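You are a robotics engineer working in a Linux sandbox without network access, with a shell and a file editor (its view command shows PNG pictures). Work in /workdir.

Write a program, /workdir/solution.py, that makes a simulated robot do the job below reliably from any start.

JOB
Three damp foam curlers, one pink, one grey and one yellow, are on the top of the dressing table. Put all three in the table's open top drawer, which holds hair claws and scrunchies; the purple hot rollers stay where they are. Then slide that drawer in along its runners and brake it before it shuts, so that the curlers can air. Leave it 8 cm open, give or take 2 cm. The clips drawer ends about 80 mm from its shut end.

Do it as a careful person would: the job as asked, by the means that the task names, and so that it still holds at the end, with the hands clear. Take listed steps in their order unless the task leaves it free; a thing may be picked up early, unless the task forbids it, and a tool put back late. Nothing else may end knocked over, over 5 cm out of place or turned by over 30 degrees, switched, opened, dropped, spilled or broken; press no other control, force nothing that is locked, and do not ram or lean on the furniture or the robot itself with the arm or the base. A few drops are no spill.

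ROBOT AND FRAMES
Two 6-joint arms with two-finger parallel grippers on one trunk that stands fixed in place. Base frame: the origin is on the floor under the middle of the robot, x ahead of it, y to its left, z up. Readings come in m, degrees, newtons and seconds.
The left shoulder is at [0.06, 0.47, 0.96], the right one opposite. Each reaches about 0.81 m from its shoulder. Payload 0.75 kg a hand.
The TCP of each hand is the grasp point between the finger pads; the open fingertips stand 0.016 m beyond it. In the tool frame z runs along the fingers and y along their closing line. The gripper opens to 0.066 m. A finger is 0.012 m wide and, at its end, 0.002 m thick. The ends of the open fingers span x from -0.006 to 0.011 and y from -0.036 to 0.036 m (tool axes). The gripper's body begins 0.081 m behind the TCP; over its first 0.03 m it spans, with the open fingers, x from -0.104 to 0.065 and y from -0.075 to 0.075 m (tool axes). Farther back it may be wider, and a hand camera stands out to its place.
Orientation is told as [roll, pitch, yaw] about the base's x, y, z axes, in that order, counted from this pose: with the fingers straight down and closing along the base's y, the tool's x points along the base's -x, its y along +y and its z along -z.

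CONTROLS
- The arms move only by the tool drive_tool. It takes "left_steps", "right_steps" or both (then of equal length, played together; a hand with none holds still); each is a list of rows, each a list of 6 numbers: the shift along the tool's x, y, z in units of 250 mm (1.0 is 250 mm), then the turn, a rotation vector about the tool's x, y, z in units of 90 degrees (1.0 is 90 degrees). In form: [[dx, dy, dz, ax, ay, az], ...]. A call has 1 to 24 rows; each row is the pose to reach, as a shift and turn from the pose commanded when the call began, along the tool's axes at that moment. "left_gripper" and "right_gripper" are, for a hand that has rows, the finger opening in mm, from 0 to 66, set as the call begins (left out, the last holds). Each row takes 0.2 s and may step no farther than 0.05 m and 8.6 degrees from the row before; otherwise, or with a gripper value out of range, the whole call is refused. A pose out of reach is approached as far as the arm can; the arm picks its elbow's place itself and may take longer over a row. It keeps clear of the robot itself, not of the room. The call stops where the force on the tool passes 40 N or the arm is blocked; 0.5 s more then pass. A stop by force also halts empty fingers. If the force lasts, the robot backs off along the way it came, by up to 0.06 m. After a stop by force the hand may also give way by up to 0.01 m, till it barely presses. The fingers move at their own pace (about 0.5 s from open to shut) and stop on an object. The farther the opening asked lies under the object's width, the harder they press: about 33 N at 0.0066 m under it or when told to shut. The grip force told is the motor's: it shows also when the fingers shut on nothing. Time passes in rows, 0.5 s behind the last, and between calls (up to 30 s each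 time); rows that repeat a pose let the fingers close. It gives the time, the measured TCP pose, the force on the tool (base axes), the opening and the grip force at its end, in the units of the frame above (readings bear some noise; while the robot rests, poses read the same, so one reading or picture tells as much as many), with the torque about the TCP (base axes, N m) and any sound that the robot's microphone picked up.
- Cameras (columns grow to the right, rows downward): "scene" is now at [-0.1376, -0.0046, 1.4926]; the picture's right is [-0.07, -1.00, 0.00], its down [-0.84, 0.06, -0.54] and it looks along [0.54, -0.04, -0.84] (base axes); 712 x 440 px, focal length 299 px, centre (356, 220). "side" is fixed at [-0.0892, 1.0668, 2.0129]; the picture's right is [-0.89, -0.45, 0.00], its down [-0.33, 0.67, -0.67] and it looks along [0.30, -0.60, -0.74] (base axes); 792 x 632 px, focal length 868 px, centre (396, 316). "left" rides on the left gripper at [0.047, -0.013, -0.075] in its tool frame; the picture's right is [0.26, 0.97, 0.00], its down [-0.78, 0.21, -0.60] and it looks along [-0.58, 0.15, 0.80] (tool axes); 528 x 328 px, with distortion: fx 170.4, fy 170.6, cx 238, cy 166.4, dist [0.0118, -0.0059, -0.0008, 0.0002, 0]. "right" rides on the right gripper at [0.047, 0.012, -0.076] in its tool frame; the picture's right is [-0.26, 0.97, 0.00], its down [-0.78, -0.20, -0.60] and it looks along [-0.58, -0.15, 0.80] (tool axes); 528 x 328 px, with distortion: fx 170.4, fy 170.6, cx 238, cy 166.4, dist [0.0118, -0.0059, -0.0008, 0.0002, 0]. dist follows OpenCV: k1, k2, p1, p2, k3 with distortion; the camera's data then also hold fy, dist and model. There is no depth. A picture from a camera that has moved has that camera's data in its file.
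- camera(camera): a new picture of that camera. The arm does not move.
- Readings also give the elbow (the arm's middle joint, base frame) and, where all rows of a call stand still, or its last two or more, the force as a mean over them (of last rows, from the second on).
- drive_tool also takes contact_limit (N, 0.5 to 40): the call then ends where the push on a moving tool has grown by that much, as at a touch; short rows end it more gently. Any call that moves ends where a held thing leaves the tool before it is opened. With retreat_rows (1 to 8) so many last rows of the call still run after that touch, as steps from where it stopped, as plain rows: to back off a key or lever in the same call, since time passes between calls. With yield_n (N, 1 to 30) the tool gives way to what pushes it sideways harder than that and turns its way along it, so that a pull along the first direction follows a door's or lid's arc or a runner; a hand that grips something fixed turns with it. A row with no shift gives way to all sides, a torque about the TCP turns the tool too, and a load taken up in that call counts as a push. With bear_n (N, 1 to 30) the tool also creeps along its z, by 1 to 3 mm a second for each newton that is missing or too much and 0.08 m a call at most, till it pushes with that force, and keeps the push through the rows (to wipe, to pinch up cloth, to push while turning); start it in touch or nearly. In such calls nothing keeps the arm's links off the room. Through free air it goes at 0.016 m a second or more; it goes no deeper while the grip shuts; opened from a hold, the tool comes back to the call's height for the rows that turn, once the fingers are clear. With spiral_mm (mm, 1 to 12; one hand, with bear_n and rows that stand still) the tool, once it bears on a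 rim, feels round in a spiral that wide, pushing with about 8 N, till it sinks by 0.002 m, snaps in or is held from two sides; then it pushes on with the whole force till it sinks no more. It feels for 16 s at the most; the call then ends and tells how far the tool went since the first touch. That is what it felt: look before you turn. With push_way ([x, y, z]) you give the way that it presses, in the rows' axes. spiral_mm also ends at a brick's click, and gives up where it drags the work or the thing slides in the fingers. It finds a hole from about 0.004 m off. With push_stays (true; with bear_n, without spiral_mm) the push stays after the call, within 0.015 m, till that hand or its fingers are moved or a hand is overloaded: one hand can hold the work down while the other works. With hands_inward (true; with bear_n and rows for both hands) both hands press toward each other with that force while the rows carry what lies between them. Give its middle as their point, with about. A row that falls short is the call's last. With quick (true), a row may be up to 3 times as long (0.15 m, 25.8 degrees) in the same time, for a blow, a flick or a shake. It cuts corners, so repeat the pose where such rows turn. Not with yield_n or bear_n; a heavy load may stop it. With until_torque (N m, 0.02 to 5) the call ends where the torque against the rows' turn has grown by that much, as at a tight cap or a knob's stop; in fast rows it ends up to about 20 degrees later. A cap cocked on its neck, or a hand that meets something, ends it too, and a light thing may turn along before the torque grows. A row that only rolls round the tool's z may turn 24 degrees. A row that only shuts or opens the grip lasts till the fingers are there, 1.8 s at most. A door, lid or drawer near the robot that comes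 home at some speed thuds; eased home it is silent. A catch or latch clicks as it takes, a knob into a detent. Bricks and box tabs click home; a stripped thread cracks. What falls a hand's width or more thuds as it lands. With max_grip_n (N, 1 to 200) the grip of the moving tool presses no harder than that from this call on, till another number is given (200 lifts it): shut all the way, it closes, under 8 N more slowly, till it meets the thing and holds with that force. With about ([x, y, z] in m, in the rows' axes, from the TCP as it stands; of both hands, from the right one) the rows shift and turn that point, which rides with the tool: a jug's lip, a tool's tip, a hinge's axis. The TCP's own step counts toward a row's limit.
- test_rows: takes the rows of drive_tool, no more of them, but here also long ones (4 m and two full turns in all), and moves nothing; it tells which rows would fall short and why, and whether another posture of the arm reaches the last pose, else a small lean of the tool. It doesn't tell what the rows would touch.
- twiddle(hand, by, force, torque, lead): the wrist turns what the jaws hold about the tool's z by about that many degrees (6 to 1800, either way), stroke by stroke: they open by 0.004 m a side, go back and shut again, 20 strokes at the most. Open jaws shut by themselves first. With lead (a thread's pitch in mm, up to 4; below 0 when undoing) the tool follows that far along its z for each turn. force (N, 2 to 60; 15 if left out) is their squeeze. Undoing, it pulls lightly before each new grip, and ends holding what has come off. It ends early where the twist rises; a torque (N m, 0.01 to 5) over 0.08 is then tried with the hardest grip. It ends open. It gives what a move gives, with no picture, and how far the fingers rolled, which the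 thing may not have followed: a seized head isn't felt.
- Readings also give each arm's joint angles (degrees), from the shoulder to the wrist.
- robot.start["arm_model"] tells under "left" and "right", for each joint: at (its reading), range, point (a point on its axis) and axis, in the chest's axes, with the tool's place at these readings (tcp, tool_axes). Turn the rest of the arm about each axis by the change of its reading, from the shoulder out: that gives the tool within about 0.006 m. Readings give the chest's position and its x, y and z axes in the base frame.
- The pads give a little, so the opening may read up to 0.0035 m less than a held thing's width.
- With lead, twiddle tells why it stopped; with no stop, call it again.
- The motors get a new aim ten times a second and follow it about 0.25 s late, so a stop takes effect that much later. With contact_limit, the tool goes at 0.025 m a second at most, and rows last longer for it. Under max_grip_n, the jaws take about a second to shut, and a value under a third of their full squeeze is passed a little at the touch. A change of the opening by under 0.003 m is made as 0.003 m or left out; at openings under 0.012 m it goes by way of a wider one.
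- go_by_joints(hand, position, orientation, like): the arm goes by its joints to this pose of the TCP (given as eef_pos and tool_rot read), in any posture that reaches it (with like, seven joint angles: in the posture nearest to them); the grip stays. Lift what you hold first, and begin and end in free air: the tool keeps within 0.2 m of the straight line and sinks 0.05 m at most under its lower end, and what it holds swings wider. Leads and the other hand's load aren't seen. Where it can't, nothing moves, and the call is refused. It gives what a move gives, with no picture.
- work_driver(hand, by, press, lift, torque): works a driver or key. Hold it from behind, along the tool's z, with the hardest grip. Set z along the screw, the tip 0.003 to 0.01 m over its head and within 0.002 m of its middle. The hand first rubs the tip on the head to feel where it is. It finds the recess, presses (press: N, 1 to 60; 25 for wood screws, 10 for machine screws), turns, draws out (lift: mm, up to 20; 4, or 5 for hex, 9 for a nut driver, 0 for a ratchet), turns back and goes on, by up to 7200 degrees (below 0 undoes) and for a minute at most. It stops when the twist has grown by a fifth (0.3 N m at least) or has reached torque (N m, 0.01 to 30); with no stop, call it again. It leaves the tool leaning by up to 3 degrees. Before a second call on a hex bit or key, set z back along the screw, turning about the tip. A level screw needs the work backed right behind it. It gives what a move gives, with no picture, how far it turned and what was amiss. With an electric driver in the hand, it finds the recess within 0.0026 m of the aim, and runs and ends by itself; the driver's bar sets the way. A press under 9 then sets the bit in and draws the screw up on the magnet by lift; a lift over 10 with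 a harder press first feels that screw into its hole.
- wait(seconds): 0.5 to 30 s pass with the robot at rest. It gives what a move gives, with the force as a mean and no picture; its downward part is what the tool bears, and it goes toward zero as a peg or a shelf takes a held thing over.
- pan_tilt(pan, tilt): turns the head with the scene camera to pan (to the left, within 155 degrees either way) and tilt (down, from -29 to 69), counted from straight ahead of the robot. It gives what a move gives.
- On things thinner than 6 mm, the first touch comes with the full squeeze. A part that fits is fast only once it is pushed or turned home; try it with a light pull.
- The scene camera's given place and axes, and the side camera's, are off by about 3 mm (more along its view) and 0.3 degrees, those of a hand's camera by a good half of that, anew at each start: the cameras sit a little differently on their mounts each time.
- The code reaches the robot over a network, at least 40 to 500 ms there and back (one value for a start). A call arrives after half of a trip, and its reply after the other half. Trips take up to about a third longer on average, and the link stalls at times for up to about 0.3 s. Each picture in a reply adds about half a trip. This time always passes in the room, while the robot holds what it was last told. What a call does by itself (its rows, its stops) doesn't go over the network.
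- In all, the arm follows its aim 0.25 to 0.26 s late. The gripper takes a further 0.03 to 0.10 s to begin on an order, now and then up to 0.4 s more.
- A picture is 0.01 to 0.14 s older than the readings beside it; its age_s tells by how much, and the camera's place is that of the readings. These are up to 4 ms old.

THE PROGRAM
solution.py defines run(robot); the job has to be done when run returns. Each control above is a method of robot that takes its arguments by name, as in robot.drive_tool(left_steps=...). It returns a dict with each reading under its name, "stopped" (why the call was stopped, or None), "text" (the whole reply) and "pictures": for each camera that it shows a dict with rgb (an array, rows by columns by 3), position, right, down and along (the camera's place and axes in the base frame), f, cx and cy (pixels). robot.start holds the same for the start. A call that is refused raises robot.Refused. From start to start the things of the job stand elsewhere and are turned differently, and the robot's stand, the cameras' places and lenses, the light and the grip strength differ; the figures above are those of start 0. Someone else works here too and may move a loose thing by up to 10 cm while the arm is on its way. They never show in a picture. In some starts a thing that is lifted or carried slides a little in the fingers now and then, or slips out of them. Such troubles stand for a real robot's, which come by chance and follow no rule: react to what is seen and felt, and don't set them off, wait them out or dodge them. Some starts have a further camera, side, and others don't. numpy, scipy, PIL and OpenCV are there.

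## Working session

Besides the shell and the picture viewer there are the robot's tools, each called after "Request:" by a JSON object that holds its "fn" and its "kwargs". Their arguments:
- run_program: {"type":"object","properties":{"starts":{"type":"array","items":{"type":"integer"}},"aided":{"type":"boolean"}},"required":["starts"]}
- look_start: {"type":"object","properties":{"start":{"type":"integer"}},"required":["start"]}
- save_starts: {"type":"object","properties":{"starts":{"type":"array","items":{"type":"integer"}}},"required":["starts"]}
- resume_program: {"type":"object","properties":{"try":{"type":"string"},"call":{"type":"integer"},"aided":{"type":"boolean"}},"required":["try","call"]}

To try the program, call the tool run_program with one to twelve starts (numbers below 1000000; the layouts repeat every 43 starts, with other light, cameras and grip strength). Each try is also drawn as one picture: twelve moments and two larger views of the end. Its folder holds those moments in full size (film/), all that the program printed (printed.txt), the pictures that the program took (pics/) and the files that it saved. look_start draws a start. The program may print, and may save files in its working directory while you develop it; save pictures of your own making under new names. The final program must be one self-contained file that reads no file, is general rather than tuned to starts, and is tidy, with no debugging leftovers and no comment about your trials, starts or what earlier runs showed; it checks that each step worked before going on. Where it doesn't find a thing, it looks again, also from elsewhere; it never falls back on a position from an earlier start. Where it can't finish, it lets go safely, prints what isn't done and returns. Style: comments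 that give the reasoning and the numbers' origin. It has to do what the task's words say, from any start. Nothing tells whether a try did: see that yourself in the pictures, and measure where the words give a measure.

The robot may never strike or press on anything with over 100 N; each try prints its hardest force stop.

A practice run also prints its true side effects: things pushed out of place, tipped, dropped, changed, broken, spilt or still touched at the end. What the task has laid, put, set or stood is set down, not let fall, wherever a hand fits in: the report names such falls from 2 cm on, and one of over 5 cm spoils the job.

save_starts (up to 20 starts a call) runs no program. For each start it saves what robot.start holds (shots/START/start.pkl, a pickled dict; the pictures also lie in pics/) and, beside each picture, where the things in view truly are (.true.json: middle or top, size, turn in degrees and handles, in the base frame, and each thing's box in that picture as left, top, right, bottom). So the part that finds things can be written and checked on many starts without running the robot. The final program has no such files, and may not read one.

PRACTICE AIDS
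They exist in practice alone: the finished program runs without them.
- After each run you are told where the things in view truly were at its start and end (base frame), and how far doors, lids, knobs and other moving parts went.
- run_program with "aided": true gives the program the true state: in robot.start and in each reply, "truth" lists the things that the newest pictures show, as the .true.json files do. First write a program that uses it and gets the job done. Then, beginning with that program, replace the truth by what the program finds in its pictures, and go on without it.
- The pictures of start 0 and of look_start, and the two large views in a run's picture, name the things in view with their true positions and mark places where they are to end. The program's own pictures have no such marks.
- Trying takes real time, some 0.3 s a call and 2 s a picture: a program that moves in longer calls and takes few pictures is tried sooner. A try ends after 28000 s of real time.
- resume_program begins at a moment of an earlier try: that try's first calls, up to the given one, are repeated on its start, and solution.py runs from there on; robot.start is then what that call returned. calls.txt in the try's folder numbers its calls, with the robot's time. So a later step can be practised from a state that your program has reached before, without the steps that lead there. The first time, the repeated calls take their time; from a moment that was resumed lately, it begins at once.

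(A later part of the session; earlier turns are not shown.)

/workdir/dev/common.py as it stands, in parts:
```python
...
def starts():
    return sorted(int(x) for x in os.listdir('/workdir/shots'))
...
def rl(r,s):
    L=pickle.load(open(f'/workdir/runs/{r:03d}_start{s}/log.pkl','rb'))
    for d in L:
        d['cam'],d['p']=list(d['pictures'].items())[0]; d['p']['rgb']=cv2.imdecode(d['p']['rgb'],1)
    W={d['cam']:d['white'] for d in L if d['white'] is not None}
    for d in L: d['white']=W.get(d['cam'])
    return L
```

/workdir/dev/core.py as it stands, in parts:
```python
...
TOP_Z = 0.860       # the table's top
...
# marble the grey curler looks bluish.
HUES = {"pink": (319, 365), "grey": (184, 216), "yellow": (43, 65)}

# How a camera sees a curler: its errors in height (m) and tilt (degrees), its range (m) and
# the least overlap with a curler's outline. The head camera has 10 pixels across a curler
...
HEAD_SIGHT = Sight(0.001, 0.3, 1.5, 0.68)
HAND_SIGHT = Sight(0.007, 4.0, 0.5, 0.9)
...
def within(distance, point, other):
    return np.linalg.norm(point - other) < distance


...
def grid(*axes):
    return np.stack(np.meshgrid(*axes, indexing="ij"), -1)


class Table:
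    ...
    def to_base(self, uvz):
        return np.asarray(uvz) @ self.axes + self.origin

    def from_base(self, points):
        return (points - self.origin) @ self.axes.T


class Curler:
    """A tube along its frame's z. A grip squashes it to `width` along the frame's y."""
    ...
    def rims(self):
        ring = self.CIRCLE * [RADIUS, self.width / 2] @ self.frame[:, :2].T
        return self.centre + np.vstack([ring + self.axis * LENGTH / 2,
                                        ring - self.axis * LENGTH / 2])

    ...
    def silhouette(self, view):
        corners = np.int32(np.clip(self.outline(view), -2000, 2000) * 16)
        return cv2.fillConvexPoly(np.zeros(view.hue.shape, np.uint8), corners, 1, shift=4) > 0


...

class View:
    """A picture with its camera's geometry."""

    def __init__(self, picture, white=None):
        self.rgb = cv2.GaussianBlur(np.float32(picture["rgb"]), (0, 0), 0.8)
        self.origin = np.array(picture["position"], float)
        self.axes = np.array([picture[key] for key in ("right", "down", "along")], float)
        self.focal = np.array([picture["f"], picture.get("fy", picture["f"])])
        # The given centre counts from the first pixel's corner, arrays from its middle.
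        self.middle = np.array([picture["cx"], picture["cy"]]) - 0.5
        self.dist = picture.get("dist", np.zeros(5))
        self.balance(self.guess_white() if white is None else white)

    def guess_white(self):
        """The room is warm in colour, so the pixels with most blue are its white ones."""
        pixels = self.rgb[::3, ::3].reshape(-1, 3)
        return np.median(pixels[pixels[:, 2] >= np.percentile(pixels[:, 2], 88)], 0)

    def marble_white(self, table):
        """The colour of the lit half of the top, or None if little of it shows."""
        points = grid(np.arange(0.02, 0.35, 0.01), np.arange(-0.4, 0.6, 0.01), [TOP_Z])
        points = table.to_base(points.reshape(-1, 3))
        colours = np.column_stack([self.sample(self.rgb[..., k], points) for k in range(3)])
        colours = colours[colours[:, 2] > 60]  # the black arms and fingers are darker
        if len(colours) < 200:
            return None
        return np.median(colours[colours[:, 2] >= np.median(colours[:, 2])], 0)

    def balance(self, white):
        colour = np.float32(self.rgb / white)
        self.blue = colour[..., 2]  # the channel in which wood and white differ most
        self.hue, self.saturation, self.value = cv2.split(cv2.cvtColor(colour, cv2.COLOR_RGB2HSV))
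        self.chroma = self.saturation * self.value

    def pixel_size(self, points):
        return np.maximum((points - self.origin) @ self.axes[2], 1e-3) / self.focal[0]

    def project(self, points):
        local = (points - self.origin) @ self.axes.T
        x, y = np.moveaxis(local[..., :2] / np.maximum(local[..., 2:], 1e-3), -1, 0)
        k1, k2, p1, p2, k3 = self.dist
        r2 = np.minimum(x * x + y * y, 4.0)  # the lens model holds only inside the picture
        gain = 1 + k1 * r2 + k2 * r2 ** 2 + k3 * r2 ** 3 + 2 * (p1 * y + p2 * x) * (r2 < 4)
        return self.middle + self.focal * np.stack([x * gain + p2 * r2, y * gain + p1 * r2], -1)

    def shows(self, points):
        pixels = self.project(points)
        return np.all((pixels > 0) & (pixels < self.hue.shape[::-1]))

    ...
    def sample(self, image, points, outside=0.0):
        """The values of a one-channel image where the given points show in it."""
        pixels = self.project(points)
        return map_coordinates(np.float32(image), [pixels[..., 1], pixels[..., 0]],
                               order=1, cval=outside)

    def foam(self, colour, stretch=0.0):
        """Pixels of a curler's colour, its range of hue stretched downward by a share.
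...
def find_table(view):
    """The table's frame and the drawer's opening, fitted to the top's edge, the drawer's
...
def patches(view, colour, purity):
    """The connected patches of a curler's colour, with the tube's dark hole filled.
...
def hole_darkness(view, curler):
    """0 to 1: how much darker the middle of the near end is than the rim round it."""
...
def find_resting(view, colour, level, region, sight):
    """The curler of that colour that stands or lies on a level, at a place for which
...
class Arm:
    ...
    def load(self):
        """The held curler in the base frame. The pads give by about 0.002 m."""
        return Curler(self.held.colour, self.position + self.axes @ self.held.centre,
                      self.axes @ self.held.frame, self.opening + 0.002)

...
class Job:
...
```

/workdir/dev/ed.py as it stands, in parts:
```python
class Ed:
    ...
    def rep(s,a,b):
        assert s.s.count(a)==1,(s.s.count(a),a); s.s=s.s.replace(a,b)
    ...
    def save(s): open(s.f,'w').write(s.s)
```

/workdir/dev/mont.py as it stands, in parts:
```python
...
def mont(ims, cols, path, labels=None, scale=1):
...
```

```bash
cd /workdir/dev && python3 -c "
from common import *; print(len(starts()),starts())"; nproc; cat > h13.py <<'EOF'
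from common import *; from core import *; from mont import mont
import core
np.set_printoptions(precision=2,suppress=True,linewidth=200)
L=rl(20,96); d=L[1]; v=View(d['p'],d['white']); t=find_table(v)
_f=core.fit_curler
def f(view,patch,g,doubt):
    c=_f(view,patch,g,doubt); print('  ',g.colour,patch.sum(),(t.from_base(c.centre)*1000).round(),c.upright,round(c.match,2),round(hole_darkness(view,c),2)); return c
core.fit_curler=f
for c in ('grey','yellow'):
    print(c,[(p.sum(),np.argwhere(p).mean(0).round()) for p in patches(v,c,.55)])
    find_resting(v,c,TOP_Z,lambda p:True,HEAD_SIGHT)
points = grid(np.arange(0.02, 0.35, 0.01), np.arange(-0.4, 0.6, 0.01), [TOP_Z])
points = t.to_base(points.reshape(-1, 3))
C = np.column_stack([v.sample(v.rgb[..., k], points) for k in range(3)])
for b in range(100,240,10):
    m=abs(C[:,2]-b)<5
    if m.sum(): print(b,m.sum(),np.median(C[m],0),np.median(C[m]/C[m][:,2:],0))
im=d['p']['rgb'][160:225,255:310]; ims=[im]+[np.uint8(np.repeat(v.foam(c,s)[160:225,255:310,None],3,2)*255) for c,s in(('grey',0),('yellow',0),('yellow',.18),('yellow',.36))]
cv2.imwrite('v/a.png',cv2.resize(np.hstack(ims)[...,::-1],None,fx=5,fy=5,interpolation=0))
EOF
python3 h13.py
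```

```text
40 [0, 1, 2, 3, 4, 5, 6, 7, 8, 9, 10, 11, 12, 13, 14, 15, 16, 17, 18, 19, 20, 21, 22, 23, 24, 25, 26, 27, 28, 29, 30, 31, 32, 33, 34, 35, 36, 37, 38, 39]
2
grey [(np.int64(30), array([131., 283.])), (np.int64(230), array([150., 129.])), (np.int64(121), array([182., 277.])), (np.int64(251), array([219., 120.])), (np.int64(38), array([222., 398.]))]
   grey 30 [660. 500. 891.] True 0.22 0.02
   grey 30 [630. 493. 876.] False 0.25 0.0
   grey 30 [610. 463. 876.] False 0.26 0.08
   grey 30 [631. 493. 876.] False 0.25 0.0
   grey 121 [228. 466. 891.] True 0.61 0.34
   grey 121 [242. 470. 876.] False 0.73 0.0
   grey 121 [242. 470. 876.] False 0.72 0.0
   grey 121 [242. 470. 876.] False 0.72 0.0
   grey 251 [ 82. 948. 891.] True 0.4 0.0
   grey 251 [ 76. 946. 876.] False 0.78 0.0
   grey 251 [ 77. 945. 876.] False 0.77 0.0
   grey 251 [ 77. 945. 876.] False 0.78 0.0
yellow [(np.int64(293), array([ 17., 372.])), (np.int64(51), array([ 22., 135.])), (np.int64(30), array([ 23., 340.])), (np.int64(98), array([ 45., 168.])), (np.int64(67), array([ 43., 157.])), (np.int64(30), array([ 43., 340.])), (np.int64(379), array([169.,  32.])), (np.int64(65), array([146.,  69.])), (np.int64(45), array([156., 542.])), (np.int64(79), array([164.,  87.])), (np.int64(112), array([202., 287.])), (np.int64(342), array([ 17., 371.])), (np.int64(84), array([ 22., 136.])), (np.int64(43), array([ 24., 340.])), (np.int64(127), array([ 46., 158.])), (np.int64(130), array([ 46., 168.])), (np.int64(31), array([ 37., 379.])), (np.int64(35), array([ 42., 198.])), (np.int64(161), array([157.,  78.])), (np.int64(55), array([157., 541.])), (np.int64(341), array([ 47., 163.])), (np.int64(67), array([ 54., 345.])), (np.int64(83), array([ 63., 203.])), (np.int64(175), array([157.,  79.])), (np.int64(62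), array([156., 541.]))]
   yellow 45 [ 357. -627.  891.] True 0.22 0.0
   yellow 45 [ 367. -634.  877.] False 0.29 0.02
   yellow 45 [ 349. -593.  876.] False 0.22 0.0
   yellow 45 [ 346. -592.  876.] False 0.24 0.0
   yellow 112 [119. 410. 891.] True 0.48 0.0
   yellow 112 [121. 415. 876.] False 0.38 0.04
   yellow 112 [133. 413. 876.] False 0.54 0.0
   yellow 112 [129. 427. 876.] False 0.44 0.0
   yellow 55 [ 352. -621.  891.] True 0.28 0.0
   yellow 55 [ 364. -621.  877.] False 0.35 0.1
   yellow 55 [ 298. -589.  876.] False 0.32 0.0
   yellow 55 [ 348. -592.  876.] False 0.28 0.01
   yellow 62 [ 351. -622.  891.] True 0.31 0.0
   yellow 62 [ 305. -589.  876.] False 0.39 0.0
   yellow 62 [ 347. -591.  876.] False 0.32 0.01
   yellow 62 [ 346. -590.  876.] False 0.33 0.0
100 69 [151.19 121.53  98.66] [1.49 1.22 1.  ]
110 77 [164.59 133.57 110.43] [1.47 1.2  1.  ]
120 69 [178.3  145.11 119.74] [1.47 1.21 1.  ]
130 81 [191.05 156.89 130.13] [1.46 1.21 1.  ]
140 127 [201.44 168.02 140.09] [1.44 1.2  1.  ]
150 144 [212.77 179.08 150.97] [1.41 1.19 1.  ]
160 173 [225.   190.05 160.05] [1.41 1.19 1.  ]
170 199 [237.67 201.24 170.52] [1.39 1.18 1.  ]
180 350 [249.7  213.68 181.07] [1.38 1.18 1.  ]
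190 629 [253.63 223.83 190.15] [1.33 1.18 1.  ]
200 487 [254.06 234.2  199.73] [1.27 1.17 1.  ]
210 334 [254.37 244.43 209.74] [1.21 1.17 1.  ]
220 75 [254.62 251.97 217.2 ] [1.17 1.16 1.  ]
230 2 [254.91 251.   226.94] [1.12 1.11 1.  ]
```

View /workdir/dev/v/a.png

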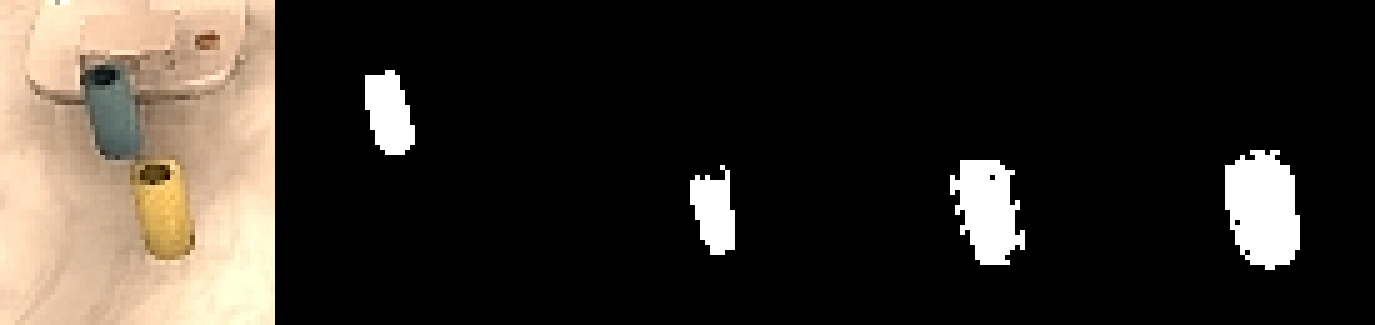

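Request:
{"fn": "save_starts", "kwargs": {"starts": [96,105,500000,500001,500002,500003,500004,500005,500006,500007,500008,500009,500010,500011,500012,500013,500014,500015,500016,500017]}}

```text
shots/96: start.pkl, pics/000_scene.true.json, pics/000_right.true.json, pics/000_left.true.json, pics/000_side.true.json
shots/105: start.pkl, pics/000_scene.true.json, pics/000_right.true.json, pics/000_left.true.json, pics/000_side.true.json
shots/500000: start.pkl, pics/000_scene.true.json, pics/000_right.true.json, pics/000_left.true.json, pics/000_side.true.json
shots/500001: start.pkl, pics/000_scene.true.json, pics/000_right.true.json, pics/000_left.true.json, pics/000_side.true.json
shots/500002: start.pkl, pics/000_scene.true.json, pics/000_right.true.json, pics/000_left.true.json, pics/000_side.true.json
shots/500003: start.pkl, pics/000_scene.true.json, pics/000_right.true.json, pics/000_left.true.json, pics/000_side.true.json
shots/500004: start.pkl, pics/000_scene.true.json, pics/000_right.true.json, pics/000_left.true.json, pics/000_side.true.json
shots/500005: start.pkl, pics/000_scene.true.json, pics/000_right.true.json, pics/000_left.true.json, pics/000_side.true.json
shots/500006: start.pkl, pics/000_scene.true.json, pics/000_right.true.json, pics/000_left.true.json, pics/000_side.true.json
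shots/500007: start.pkl, pics/000_scene.true.json, pics/000_right.true.json, pics/000_left.true.json, pics/000_side.true.json
shots/500008: start.pkl, pics/000_scene.true.json, pics/000_right.true.json, pics/000_left.true.json, pics/000_side.true.json
shots/500009: start.pkl, pics/000_scene.true.json, pics/000_right.true.json, pics/000_left.true.json, pics/000_side.true.json
shots/500010: start.pkl, pics/000_scene.true.json, pics/000_right.true.json, pics/000_left.true.json, pics/000_side.true.json
shots/500011: start.pkl, pics/000_scene.true.json, pics/000_right.true.json, pics/000_left.true.json, pics/000_side.true.json
shots/500012: start.pkl, pics/000_scene.true.json, pics/000_right.true.json, pics/000_left.true.json, pics/000_side.true.json
shots/500013: start.pkl, pics/000_scene.true.json, pics/000_right.true.json, pics/000_left.true.json, pics/000_side.true.json
shots/500014: start.pkl, pics/000_scene.true.json, pics/000_right.true.json, pics/000_left.true.json, pics/000_side.true.json
shots/500015: start.pkl, pics/000_scene.true.json, pics/000_right.true.json, pics/000_left.true.json, pics/000_side.true.json
shots/500016: start.pkl, pics/000_scene.true.json, pics/000_right.true.json, pics/000_left.true.json, pics/000_side.true.json
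shots/500017: start.pkl, pics/000_scene.true.json, pics/000_right.true.json, pics/000_left.true.json, pics/000_side.true.json
```

Request:
{"fn": "save_starts", "kwargs": {"starts": [500018,500019,500020,500021,500022,500023,500024,500025,500026,500027,500028,500029,500030,500031,500032,500033,500034,500035,500036,500037]}}

```text
shots/500018: start.pkl, pics/000_scene.true.json, pics/000_right.true.json, pics/000_left.true.json, pics/000_side.true.json
shots/500019: start.pkl, pics/000_scene.true.json, pics/000_right.true.json, pics/000_left.true.json, pics/000_side.true.json
shots/500020: start.pkl, pics/000_scene.true.json, pics/000_right.true.json, pics/000_left.true.json, pics/000_side.true.json
shots/500021: start.pkl, pics/000_scene.true.json, pics/000_right.true.json, pics/000_left.true.json, pics/000_side.true.json
shots/500022: start.pkl, pics/000_scene.true.json, pics/000_right.true.json, pics/000_left.true.json, pics/000_side.true.json
shots/500023: start.pkl, pics/000_scene.true.json, pics/000_right.true.json, pics/000_left.true.json, pics/000_side.true.json
shots/500024: start.pkl, pics/000_scene.true.json, pics/000_right.true.json, pics/000_left.true.json, pics/000_side.true.json
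shots/500025: start.pkl, pics/000_scene.true.json, pics/000_right.true.json, pics/000_left.true.json, pics/000_side.true.json
shots/500026: start.pkl, pics/000_scene.true.json, pics/000_right.true.json, pics/000_left.true.json, pics/000_side.true.json
shots/500027: start.pkl, pics/000_scene.true.json, pics/000_right.true.json, pics/000_left.true.json, pics/000_side.true.json
shots/500028: start.pkl, pics/000_scene.true.json, pics/000_right.true.json, pics/000_left.true.json, pics/000_side.true.json
shots/500029: start.pkl, pics/000_scene.true.json, pics/000_right.true.json, pics/000_left.true.json, pics/000_side.true.json
shots/500030: start.pkl, pics/000_scene.true.json, pics/000_right.true.json, pics/000_left.true.json, pics/000_side.true.json
shots/500031: start.pkl, pics/000_scene.true.json, pics/000_right.true.json, pics/000_left.true.json, pics/000_side.true.json
shots/500032: start.pkl, pics/000_scene.true.json, pics/000_right.true.json, pics/000_left.true.json, pics/000_side.true.json
shots/500033: start.pkl, pics/000_scene.true.json, pics/000_right.true.json, pics/000_left.true.json, pics/000_side.true.json
shots/500034: start.pkl, pics/000_scene.true.json, pics/000_right.true.json, pics/000_left.true.json, pics/000_side.true.json
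shots/500035: start.pkl, pics/000_scene.true.json, pics/000_right.true.json, pics/000_left.true.json, pics/000_side.true.json
shots/500036: start.pkl, pics/000_scene.true.json, pics/000_right.true.json, pics/000_left.true.json, pics/000_side.true.json
shots/500037: start.pkl, pics/000_scene.true.json, pics/000_right.true.json, pics/000_left.true.json, pics/000_side.true.json
```

Request:
{"fn": "save_starts", "kwargs": {"starts": [500038,500039,500040,500041,500042,500043,500044,500045,500046,500047,500048,500049,500050,500051,500052,500053,500054,500055,500056,500057]}}

```text
shots/500038: start.pkl, pics/000_scene.true.json, pics/000_right.true.json, pics/000_left.true.json, pics/000_side.true.json
shots/500039: start.pkl, pics/000_scene.true.json, pics/000_right.true.json, pics/000_left.true.json, pics/000_side.true.json
shots/500040: start.pkl, pics/000_scene.true.json, pics/000_right.true.json, pics/000_left.true.json, pics/000_side.true.json
shots/500041: start.pkl, pics/000_scene.true.json, pics/000_right.true.json, pics/000_left.true.json, pics/000_side.true.json
shots/500042: start.pkl, pics/000_scene.true.json, pics/000_right.true.json, pics/000_left.true.json, pics/000_side.true.json
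shots/500043: start.pkl, pics/000_scene.true.json, pics/000_right.true.json, pics/000_left.true.json, pics/000_side.true.json
shots/500044: start.pkl, pics/000_scene.true.json, pics/000_right.true.json, pics/000_left.true.json, pics/000_side.true.json
shots/500045: start.pkl, pics/000_scene.true.json, pics/000_right.true.json, pics/000_left.true.json, pics/000_side.true.json
shots/500046: start.pkl, pics/000_scene.true.json, pics/000_right.true.json, pics/000_left.true.json, pics/000_side.true.json
shots/500047: start.pkl, pics/000_scene.true.json, pics/000_right.true.json, pics/000_left.true.json, pics/000_side.true.json
shots/500048: start.pkl, pics/000_scene.true.json, pics/000_right.true.json, pics/000_left.true.json, pics/000_side.true.json
shots/500049: start.pkl, pics/000_scene.true.json, pics/000_right.true.json, pics/000_left.true.json, pics/000_side.true.json
shots/500050: start.pkl, pics/000_scene.true.json, pics/000_right.true.json, pics/000_left.true.json, pics/000_side.true.json
shots/500051: start.pkl, pics/000_scene.true.json, pics/000_right.true.json, pics/000_left.true.json, pics/000_side.true.json
shots/500052: start.pkl, pics/000_scene.true.json, pics/000_right.true.json, pics/000_left.true.json, pics/000_side.true.json
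shots/500053: start.pkl, pics/000_scene.true.json, pics/000_right.true.json, pics/000_left.true.json, pics/000_side.true.json
shots/500054: start.pkl, pics/000_scene.true.json, pics/000_right.true.json, pics/000_left.true.json, pics/000_side.true.json
shots/500055: start.pkl, pics/000_scene.true.json, pics/000_right.true.json, pics/000_left.true.json, pics/000_side.true.json
shots/500056: start.pkl, pics/000_scene.true.json, pics/000_right.true.json, pics/000_left.true.json, pics/000_side.true.json
shots/500057: start.pkl, pics/000_scene.true.json, pics/000_right.true.json, pics/000_left.true.json, pics/000_side.true.json
```

Request:
{"fn": "save_starts", "kwargs": {"starts": [500058,500059,500060,500061,500062,500063,500064,500065,500066,500067,500068,500069,500070,500071,500072,500073,500074,500075,500076,500077]}}

```text
shots/500058: start.pkl, pics/000_scene.true.json, pics/000_right.true.json, pics/000_left.true.json, pics/000_side.true.json
shots/500059: start.pkl, pics/000_scene.true.json, pics/000_right.true.json, pics/000_left.true.json, pics/000_side.true.json
shots/500060: start.pkl, pics/000_scene.true.json, pics/000_right.true.json, pics/000_left.true.json, pics/000_side.true.json
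shots/500061: start.pkl, pics/000_scene.true.json, pics/000_right.true.json, pics/000_left.true.json, pics/000_side.true.json
shots/500062: start.pkl, pics/000_scene.true.json, pics/000_right.true.json, pics/000_left.true.json, pics/000_side.true.json
shots/500063: start.pkl, pics/000_scene.true.json, pics/000_right.true.json, pics/000_left.true.json, pics/000_side.true.json
shots/500064: start.pkl, pics/000_scene.true.json, pics/000_right.true.json, pics/000_left.true.json, pics/000_side.true.json
shots/500065: start.pkl, pics/000_scene.true.json, pics/000_right.true.json, pics/000_left.true.json, pics/000_side.true.json
shots/500066: start.pkl, pics/000_scene.true.json, pics/000_right.true.json, pics/000_left.true.json, pics/000_side.true.json
shots/500067: start.pkl, pics/000_scene.true.json, pics/000_right.true.json, pics/000_left.true.json, pics/000_side.true.json
shots/500068: start.pkl, pics/000_scene.true.json, pics/000_right.true.json, pics/000_left.true.json, pics/000_side.true.json
shots/500069: start.pkl, pics/000_scene.true.json, pics/000_right.true.json, pics/000_left.true.json, pics/000_side.true.json
shots/500070: start.pkl, pics/000_scene.true.json, pics/000_right.true.json, pics/000_left.true.json, pics/000_side.true.json
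shots/500071: start.pkl, pics/000_scene.true.json, pics/000_right.true.json, pics/000_left.true.json, pics/000_side.true.json
shots/500072: start.pkl, pics/000_scene.true.json, pics/000_right.true.json, pics/000_left.true.json, pics/000_side.true.json
shots/500073: start.pkl, pics/000_scene.true.json, pics/000_right.true.json, pics/000_left.true.json, pics/000_side.true.json
shots/500074: start.pkl, pics/000_scene.true.json, pics/000_right.true.json, pics/000_left.true.json, pics/000_side.true.json
shots/500075: start.pkl, pics/000_scene.true.json, pics/000_right.true.json, pics/000_left.true.json, pics/000_side.true.json
shots/500076: start.pkl, pics/000_scene.true.json, pics/000_right.true.json, pics/000_left.true.json, pics/000_side.true.json
shots/500077: start.pkl, pics/000_scene.true.json, pics/000_right.true.json, pics/000_left.true.json, pics/000_side.true.json
```

Request:
{"fn": "save_starts", "kwargs": {"starts": [500078,500079,500080,500081,500082,500083,500084,500085,500086,500087,500088,500089,500090,500091,500092,500093,500094,500095,500096,500097]}}

```text
shots/500078: start.pkl, pics/000_scene.true.json, pics/000_right.true.json, pics/000_left.true.json, pics/000_side.true.json
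shots/500079: start.pkl, pics/000_scene.true.json, pics/000_right.true.json, pics/000_left.true.json, pics/000_side.true.json
shots/500080: start.pkl, pics/000_scene.true.json, pics/000_right.true.json, pics/000_left.true.json, pics/000_side.true.json
shots/500081: start.pkl, pics/000_scene.true.json, pics/000_right.true.json, pics/000_left.true.json, pics/000_side.true.json
shots/500082: start.pkl, pics/000_scene.true.json, pics/000_right.true.json, pics/000_left.true.json, pics/000_side.true.json
shots/500083: start.pkl, pics/000_scene.true.json, pics/000_right.true.json, pics/000_left.true.json, pics/000_side.true.json
shots/500084: start.pkl, pics/000_scene.true.json, pics/000_right.true.json, pics/000_left.true.json, pics/000_side.true.json
shots/500085: start.pkl, pics/000_scene.true.json, pics/000_right.true.json, pics/000_left.true.json, pics/000_side.true.json
shots/500086: start.pkl, pics/000_scene.true.json, pics/000_right.true.json, pics/000_left.true.json, pics/000_side.true.json
shots/500087: start.pkl, pics/000_scene.true.json, pics/000_right.true.json, pics/000_left.true.json, pics/000_side.true.json
shots/500088: start.pkl, pics/000_scene.true.json, pics/000_right.true.json, pics/000_left.true.json, pics/000_side.true.json
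shots/500089: start.pkl, pics/000_scene.true.json, pics/000_right.true.json, pics/000_left.true.json, pics/000_side.true.json
shots/500090: start.pkl, pics/000_scene.true.json, pics/000_right.true.json, pics/000_left.true.json, pics/000_side.true.json
shots/500091: start.pkl, pics/000_scene.true.json, pics/000_right.true.json, pics/000_left.true.json, pics/000_side.true.json
shots/500092: start.pkl, pics/000_scene.true.json, pics/000_right.true.json, pics/000_left.true.json, pics/000_side.true.json
shots/500093: start.pkl, pics/000_scene.true.json, pics/000_right.true.json, pics/000_left.true.json, pics/000_side.true.json
shots/500094: start.pkl, pics/000_scene.true.json, pics/000_right.true.json, pics/000_left.true.json, pics/000_side.true.json
shots/500095: start.pkl, pics/000_scene.true.json, pics/000_right.true.json, pics/000_left.true.json, pics/000_side.true.json
shots/500096: start.pkl, pics/000_scene.true.json, pics/000_right.true.json, pics/000_left.true.json, pics/000_side.true.json
shots/500097: start.pkl, pics/000_scene.true.json, pics/000_right.true.json, pics/000_left.true.json, pics/000_side.true.json
```

Request:
{"fn": "save_starts", "kwargs": {"starts": [500098,500099,500100,500101,500102,500103,500104,500105,500106,500107,500108,500109,500110,500111,500112,500113,500114,500115,500116,500117]}}

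```text
shots/500098: start.pkl, pics/000_scene.true.json, pics/000_right.true.json, pics/000_left.true.json, pics/000_side.true.json
shots/500099: start.pkl, pics/000_scene.true.json, pics/000_right.true.json, pics/000_left.true.json, pics/000_side.true.json
shots/500100: start.pkl, pics/000_scene.true.json, pics/000_right.true.json, pics/000_left.true.json, pics/000_side.true.json
shots/500101: start.pkl, pics/000_scene.true.json, pics/000_right.true.json, pics/000_left.true.json, pics/000_side.true.json
shots/500102: start.pkl, pics/000_scene.true.json, pics/000_right.true.json, pics/000_left.true.json, pics/000_side.true.json
shots/500103: start.pkl, pics/000_scene.true.json, pics/000_right.true.json, pics/000_left.true.json, pics/000_side.true.json
shots/500104: start.pkl, pics/000_scene.true.json, pics/000_right.true.json, pics/000_left.true.json, pics/000_side.true.json
shots/500105: start.pkl, pics/000_scene.true.json, pics/000_right.true.json, pics/000_left.true.json, pics/000_side.true.json
shots/500106: start.pkl, pics/000_scene.true.json, pics/000_right.true.json, pics/000_left.true.json, pics/000_side.true.json
shots/500107: start.pkl, pics/000_scene.true.json, pics/000_right.true.json, pics/000_left.true.json, pics/000_side.true.json
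shots/500108: start.pkl, pics/000_scene.true.json, pics/000_right.true.json, pics/000_left.true.json, pics/000_side.true.json
shots/500109: start.pkl, pics/000_scene.true.json, pics/000_right.true.json, pics/000_left.true.json, pics/000_side.true.json
shots/500110: start.pkl, pics/000_scene.true.json, pics/000_right.true.json, pics/000_left.true.json, pics/000_side.true.json
shots/500111: start.pkl, pics/000_scene.true.json, pics/000_right.true.json, pics/000_left.true.json, pics/000_side.true.json
shots/500112: start.pkl, pics/000_scene.true.json, pics/000_right.true.json, pics/000_left.true.json, pics/000_side.true.json
shots/500113: start.pkl, pics/000_scene.true.json, pics/000_right.true.json, pics/000_left.true.json, pics/000_side.true.json
shots/500114: start.pkl, pics/000_scene.true.json, pics/000_right.true.json, pics/000_left.true.json, pics/000_side.true.json
shots/500115: start.pkl, pics/000_scene.true.json, pics/000_right.true.json, pics/000_left.true.json, pics/000_side.true.json
shots/500116: start.pkl, pics/000_scene.true.json, pics/000_right.true.json, pics/000_left.true.json, pics/000_side.true.json
shots/500117: start.pkl, pics/000_scene.true.json, pics/000_right.true.json, pics/000_left.true.json, pics/000_side.true.json
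```

```bash
cd /workdir/dev && cp core.py core_v2.py && cat > h14.py <<'EOF'
# detection on all saved starts: head camera and hand cameras
from common import *
import sys,importlib,multiprocessing as mp
M=importlib.import_module(sys.argv[1]); globals().update({k:v for k,v in vars(M).items() if not k.startswith('__')})
np.set_printoptions(precision=2,suppress=True,linewidth=200)
def one(s):
    d,th=load(s); out=[]; T=[np.array(x['centre']) for x in th if x['name']=='foam curler']
    v=View(d['pictures']['scene']); t=find_table(v)
    if t is None: return [(s,'scene','table',(d['pictures']['scene']['rgb'][...,0]>250).mean(),None)]
    class Q: start=d
    j=Job(Q); j.table=t
    for cam,sight in(('scene',HEAD_SIGHT),('left',HAND_SIGHT),('right',HAND_SIGHT)):
        v=View(d['pictures'][cam]); w=v.marble_white(t)
        if w is None: continue
        v.balance(w)
        P=t.to_base(grid(np.arange(0.02, 0.35, 0.01), np.arange(-0.4, 0.6, 0.01), [TOP_Z]).reshape(-1,3)); r=v.sample(d['pictures'][cam]['rgb'][...,0],P); clip=(r[r>70]>249).mean()
        for c,p in zip(HUES,T):
            tc=Curler(c,p,np.eye(3))
            vis=len(T)==3 and v.shows(tc.rims()) and within(sight.range-.03,p,v.origin) and (v.value[tc.silhouette(v)]>.25).mean()>.7 and (v.chroma[tc.silhouette(v)]>.06).mean()>.4
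            a=find_resting(v,c,TOP_Z,j.on_top,sight)
            if a and min(np.linalg.norm(a.centre-q) for q in T)>.05: out.append((s,cam,c+' FALSE',clip,(t.from_base(a.centre),a.match)))
            elif vis: out.append((s,cam,c,clip,a and (a.match,a.upright,np.median((v.hue[a.silhouette(v)]-np.mean(HUES[c])+180)%360-180)+np.mean(HUES[c]),np.median(v.value[a.silhouette(v)]),np.linalg.norm(a.centre-p))))
    return out
if __name__=='__main__':
    R=sum(mp.Pool(2).map(one,starts()),[]); pickle.dump(R,open(sys.argv[1]+'_h14.pkl','wb'))
    print('no table',[(r[0],round(r[3],2)) for r in R if r[2]=='table'])
    for r in R:
        if r[2]!='table' and (r[4] is None or 'FALSE' in r[2] or not r[4][1]): print(r[:3],'clip %.2f'%r[3],r[4])
    for cam in('scene','hand'):
        print(cam,'clip',np.percentile([r[3] for r in R if (r[1]=='scene')==(cam=='scene')],[50,75,90,95,99,100]))
        for c in HUES:
            A=np.array([r[4] for r in R if r[2]==c and r[4] and (r[1]=='scene')==(cam=='scene')],float)
            print(cam,c,len(A),'match',np.percentile(A[:,0],[0,5,50]),'hue',np.percentile(A[:,2],[0,5,50,95,100]).round(),'value',np.percentile(A[:,3],[0,5,50]))
EOF
time python3 h14.py core_v2
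```

```text
no table []
(7, 'scene', 'grey') clip 0.00 None
(7, 'left', 'grey') clip 0.00 None
(15, 'scene', 'yellow') clip 0.00 None
(15, 'left', 'grey') clip 0.00 None
(16, 'scene', 'yellow') clip 0.00 None
(19, 'left', 'grey') clip 0.00 None
(22, 'scene', 'pink FALSE') clip 0.00 (array([0.26, 0.75, 0.89]), np.float64(0.8809523809523809))
(25, 'right', 'pink FALSE') clip 0.00 (array([0.11, 0.35, 0.88]), np.float64(0.9502487562189055))
(30, 'left', 'grey') clip 0.00 None
(96, 'scene', 'pink FALSE') clip 0.57 (array([0.09, 0.82, 0.89]), np.float64(0.9108159392789373))
(105, 'scene', 'yellow') clip 0.00 None
(105, 'left', 'grey') clip 0.00 None
(500001, 'left', 'grey') clip 0.33 None
(500005, 'scene', 'grey') clip 0.00 None
(500006, 'scene', 'grey') clip 0.00 None
(500006, 'left', 'grey') clip 0.00 None
(500012, 'scene', 'grey') clip 0.00 None
(500012, 'left', 'grey') clip 0.00 None
(500020, 'scene', 'yellow') clip 0.00 None
(500023, 'left', 'grey') clip 0.00 None
(500033, 'scene', 'grey') clip 0.00 (np.float64(0.8846153846153846), np.False_, np.float64(200.35384368896484), np.float32(0.6479944), np.float64(0.13363282252954092))
(500038, 'scene', 'grey FALSE') clip 0.00 (array([ 0.17, -0.25,  0.88]), np.float64(0.7941176470588235))
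(500039, 'left', 'grey') clip 0.17 None
(500044, 'scene', 'pink') clip 0.00 (np.float64(0.8820754716981132), np.False_, np.float64(335.55250549316406), np.float32(0.8468662), np.float64(0.0347339582395617))
(500044, 'left', 'grey') clip 0.17 None
(500045, 'left', 'grey') clip 0.00 None
(500048, 'scene', 'grey') clip 0.00 None
(500052, 'left', 'grey') clip 0.00 None
(500059, 'left', 'grey') clip 0.01 None
(500063, 'left', 'yellow') clip 0.00 None
(500065, 'scene', 'yellow') clip 0.00 None
(500066, 'scene', 'grey') clip 0.00 None
(500066, 'left', 'grey') clip 0.00 None
(500067, 'scene', 'yellow') clip 0.00 None
(500076, 'scene', 'yellow') clip 0.00 None
(500087, 'left', 'grey') clip 0.55 None
(500092, 'left', 'grey') clip 0.06 None
(500094, 'right', 'yellow FALSE') clip 0.00 (array([0.06, 0.4 , 0.89]), np.float64(0.9565217391304348))
(500096, 'scene', 'pink') clip 0.00 (np.float64(0.7867298578199052), np.False_, np.float64(333.2634582519531), np.float32(0.7106216), np.float64(0.03684324404943278))
(500096, 'scene', 'yellow') clip 0.00 None
(500099, 'scene', 'grey') clip 0.00 None
(500109, 'scene', 'grey FALSE') clip 0.00 (array([0.08, 0.93, 0.89]), np.float64(0.9090909090909091))
(500109, 'left', 'grey') clip 0.05 None
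(500111, 'scene', 'grey') clip 0.06 None
scene clip [0.   0.   0.   0.06 0.48 0.57]
scene pink 155 match [0.79 0.87 0.94] hue [325. 332. 336. 340. 343.] value [0.59 0.68 0.81]
scene grey 130 match [0.73 0.9  0.95] hue [199. 200. 201. 203. 212.] value [0.17 0.65 0.77]
scene yellow 124 match [0.8  0.84 0.94] hue [ 43.  49.  51.  52. 200.] value [0.26 0.71 0.82]
hand clip [0.   0.05 0.32 0.34 0.37 0.55]
hand pink 40 match [0.9  0.93 0.96] hue [328. 329. 336. 340. 341.] value [0.58 0.6  0.78]
hand grey 27 match [0.91 0.92 0.96] hue [199. 200. 202. 203. 204.] value [0.27 0.55 0.79]
hand yellow 21 match [0.92 0.92 0.96] hue [47. 49. 52. 53. 54.] value [0.68 0.71 0.82]
real	3m10.481s
user	6m6.640s
sys	0m1.006s
```

```bash
cd /workdir/dev && cat > h15.py <<'EOF'
# crops of h14's failures
from common import *; from core import *; from mont import mont
import sys
R=pickle.load(open(sys.argv[1]+'_h14.pkl','rb')); ims=[];lab=[]
for r in R:
    if r[2]=='table' or not (r[4] is None or 'FALSE' in r[2] or not r[4][1] or r[4][3]<.3): continue
    d,th=load(r[0]); T=[np.array(x['centre']) for x in th if x['name']=='foam curler']; p=d['pictures'][r[1]]; v=View(p)
    P=find_table(View(d['pictures']['scene'])).to_base(r[4][0]) if 'FALSE' in r[2] else T[list(HUES).index(r[2])]
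    x,y=v.project(P); h=.07/v.pixel_size(P); k=100/h
    im=cv2.warpAffine(p['rgb'],np.array([[k,0,100-k*x],[0,k,100-k*y]]),(200,200)); cv2.circle(im,(100,100),2,(0,255,0),-1)
    ims.append(im); lab.append(f'{r[0]%1000} {r[1][0]} {r[2][:1]}{"F"*("FALSE" in r[2])}{"+"*bool(r[4])} n{len(T)}')
mont(ims,8,'v/a.png',lab)
EOF
python3 h15.py core_v2
```

```text
(no output)
```

View /workdir/dev/v/a.png

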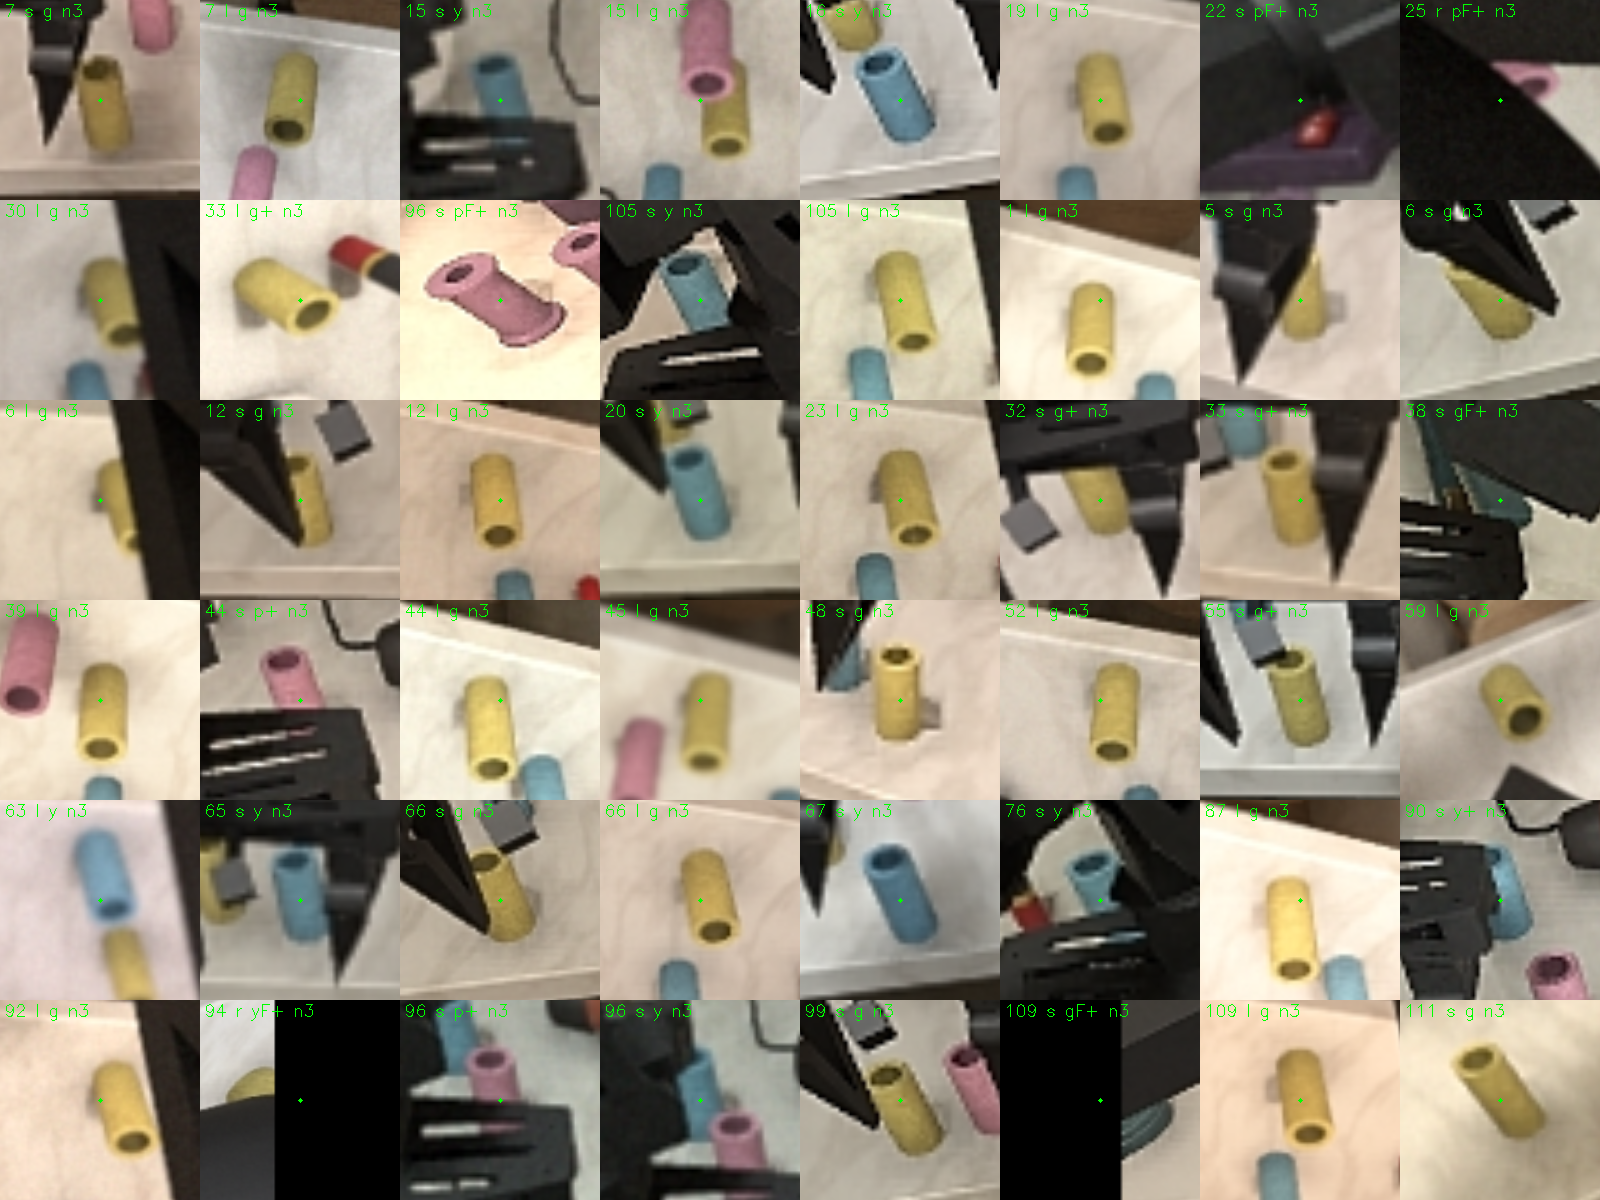

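```bash
cd /workdir/dev && cat ed.py && python3 - <<'EOF'
from ed import Ed
e=Ed()
e.rep('''        self.rgb = cv2.GaussianBlur(np.float32(picture["rgb"]), (0, 0), 0.8)
''','''        self.raw = np.float32(picture["rgb"])
        self.rgb = smooth(self.raw)
''')
e.rep('''class View:
    """A picture with its camera's geometry."""
''','''def smooth(image):
    """Just enough blur to quiet the cameras' grain."""
    return cv2.GaussianBlur(np.float32(image), (0, 0), 0.8)


def white_among(colours, share):
    """The room is warm in colour, so the share of pixels with most blue are its white ones.
    Overexposed pixels have lost their tint and count for the brightness alone."""
    white, tint = (np.median(some[some[:, 2] >= np.quantile(some[:, 2], 1 - share)], 0)
                   for some in (colours, colours[colours.max(1) < OVEREXPOSED]))
    return tint * white[2] / tint[2]


class View:
    """A picture with its camera's geometry."""
''')
e.rep('''        self.balance(self.guess_white() if white is None else white)

    def guess_white(self):
        """The room is warm in colour, so the pixels with most blue are its white ones."""
        pixels = self.rgb[::3, ::3].reshape(-1, 3)
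        return np.median(pixels[pixels[:, 2] >= np.percentile(pixels[:, 2], 88)], 0)
''','''        # Until the top is found, count on an eighth of the picture being white.
        self.balance(white_among(self.rgb.reshape(-1, 3), 1 / 8) if white is None else white)
''')
e.rep('''        if len(colours) < 200:
            return None
        return np.median(colours[colours[:, 2] >= np.median(colours[:, 2])], 0)

    def balance(self, white):
        colour = np.float32(self.rgb / white)
''','''        return white_among(colours, 1 / 2) if sum(colours.max(1) < OVEREXPOSED) > 150 else None

    def balance(self, white):
        colour = self.raw / white
        # An overexposed channel is taken to be as strong as the others, so white stays white.
        colour = smooth(np.where(self.raw < OVEREXPOSED, colour, colour.max(2, keepdims=True)))
''')
e.rep('''HUES = {"pink": (319, 365), "grey": (184, 216), "yellow": (43, 65)}
''','''HUES = {"pink": (319, 365), "grey": (184, 216), "yellow": (43, 65)}
OVEREXPOSED = 248   # a channel's ceiling of 255, less the grain
''')
e.save()
s=open('h14.py').read()
s=s.replace("for c,p in zip(HUES,T):\n","for c in HUES:\n            p=max(T,key=lambda p:v.foam(c,.36)[Curler(c,p,np.eye(3)).silhouette(v)].sum())\n").replace("and (v.chroma[tc.silhouette(v)]>.06).mean()>.4","and v.foam(c,.36)[tc.silhouette(v)].mean()>.3").replace("len(T)==3 and ","")
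open('h14.py','w').write(s)
EOF
grep -n guess_white *.py | grep -v core_; python3 h14.py core;  python3 h15.py core
```

```text
class Ed:
    def __init__(s,f='core.py'): s.f=f; s.s=open(f).read()
    def rep(s,a,b):
        assert s.s.count(a)==1,(s.s.count(a),a); s.s=s.s.replace(a,b)
    def span(s,a,b,new):
        assert s.s.count(a)==1,(s.s.count(a),a); i=s.s.index(a); j=s.s.index(b,i); s.s=s.s[:i]+new+s.s[j:]
    def save(s): open(s.f,'w').write(s.s)
p1.py:52:        self.balance(self.guess_white() if white is None else white)
p1.py:54:    def guess_white(self):
q1.py:8:    t=find_table(View(pic(d,7))); v=View(pic(d,69)); w=v.marble_white(t); print('white',w,v.guess_white())
t2.py:8:    print(s,v.guess_white(),None if t is None else (np.r_[(T@(t.origin-o)-[.23,0,0])[:2]*1000,t.heading-heading_of(T[0]),(t.opening-.21)*1000],t.score))
no table []
(16, 'scene', 'yellow') clip 0.00 None
(22, 'scene', 'pink FALSE') clip 0.00 (array([0.26, 0.75, 0.89]), np.float64(0.8809523809523809))
(25, 'right', 'pink FALSE') clip 0.00 (array([0.11, 0.35, 0.88]), np.float64(0.9502487562189055))
(500020, 'scene', 'yellow') clip 0.00 None
(500033, 'scene', 'grey') clip 0.00 (np.float64(0.8846153846153846), np.False_, np.float64(200.3198471069336), np.float32(0.6478778), np.float64(0.02592525039046172))
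(500038, 'scene', 'grey FALSE') clip 0.00 (array([ 0.17, -0.25,  0.88]), np.float64(0.7766990291262136))
(500044, 'scene', 'pink') clip 0.00 (np.float64(0.8820754716981132), np.False_, np.float64(335.5587158203125), np.float32(0.8468688), np.float64(0.0347339582395617))
(500065, 'scene', 'yellow') clip 0.00 None
(500094, 'right', 'yellow FALSE') clip 0.00 (array([0.06, 0.4 , 0.89]), np.float64(0.9565217391304348))
(500096, 'scene', 'pink') clip 0.00 (np.float64(0.7867298578199052), np.False_, np.float64(333.1478271484375), np.float32(0.71063715), np.float64(0.03684324404943278))
(500109, 'scene', 'grey FALSE') clip 0.00 (array([0.08, 0.93, 0.89]), np.float64(0.9090909090909091))
(500109, 'scene', 'yellow') clip 0.00 None
scene clip [0.   0.   0.   0.06 0.48 0.57]
scene pink 156 match [0.79 0.87 0.94] hue [325. 332. 336. 340. 343.] value [0.59 0.68 0.81]
scene grey 132 match [0.78 0.9  0.95] hue [199. 200. 201. 203. 204.] value [0.47 0.66 0.77]
scene yellow 136 match [0.8  0.85 0.94] hue [47. 49. 51. 52. 55.] value [0.59 0.71 0.82]
hand clip [0.   0.05 0.32 0.34 0.37 0.55]
hand pink 41 match [0.9  0.93 0.96] hue [328. 329. 336. 340. 341.] value [0.58 0.6  0.78]
hand grey 22 match [0.91 0.93 0.96] hue [199. 200. 202. 203. 204.] value [0.53 0.6  0.8 ]
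hand yellow 44 match [0.91 0.92 0.96] hue [48. 49. 51. 53. 56.] value [0.55 0.68 0.82]
```

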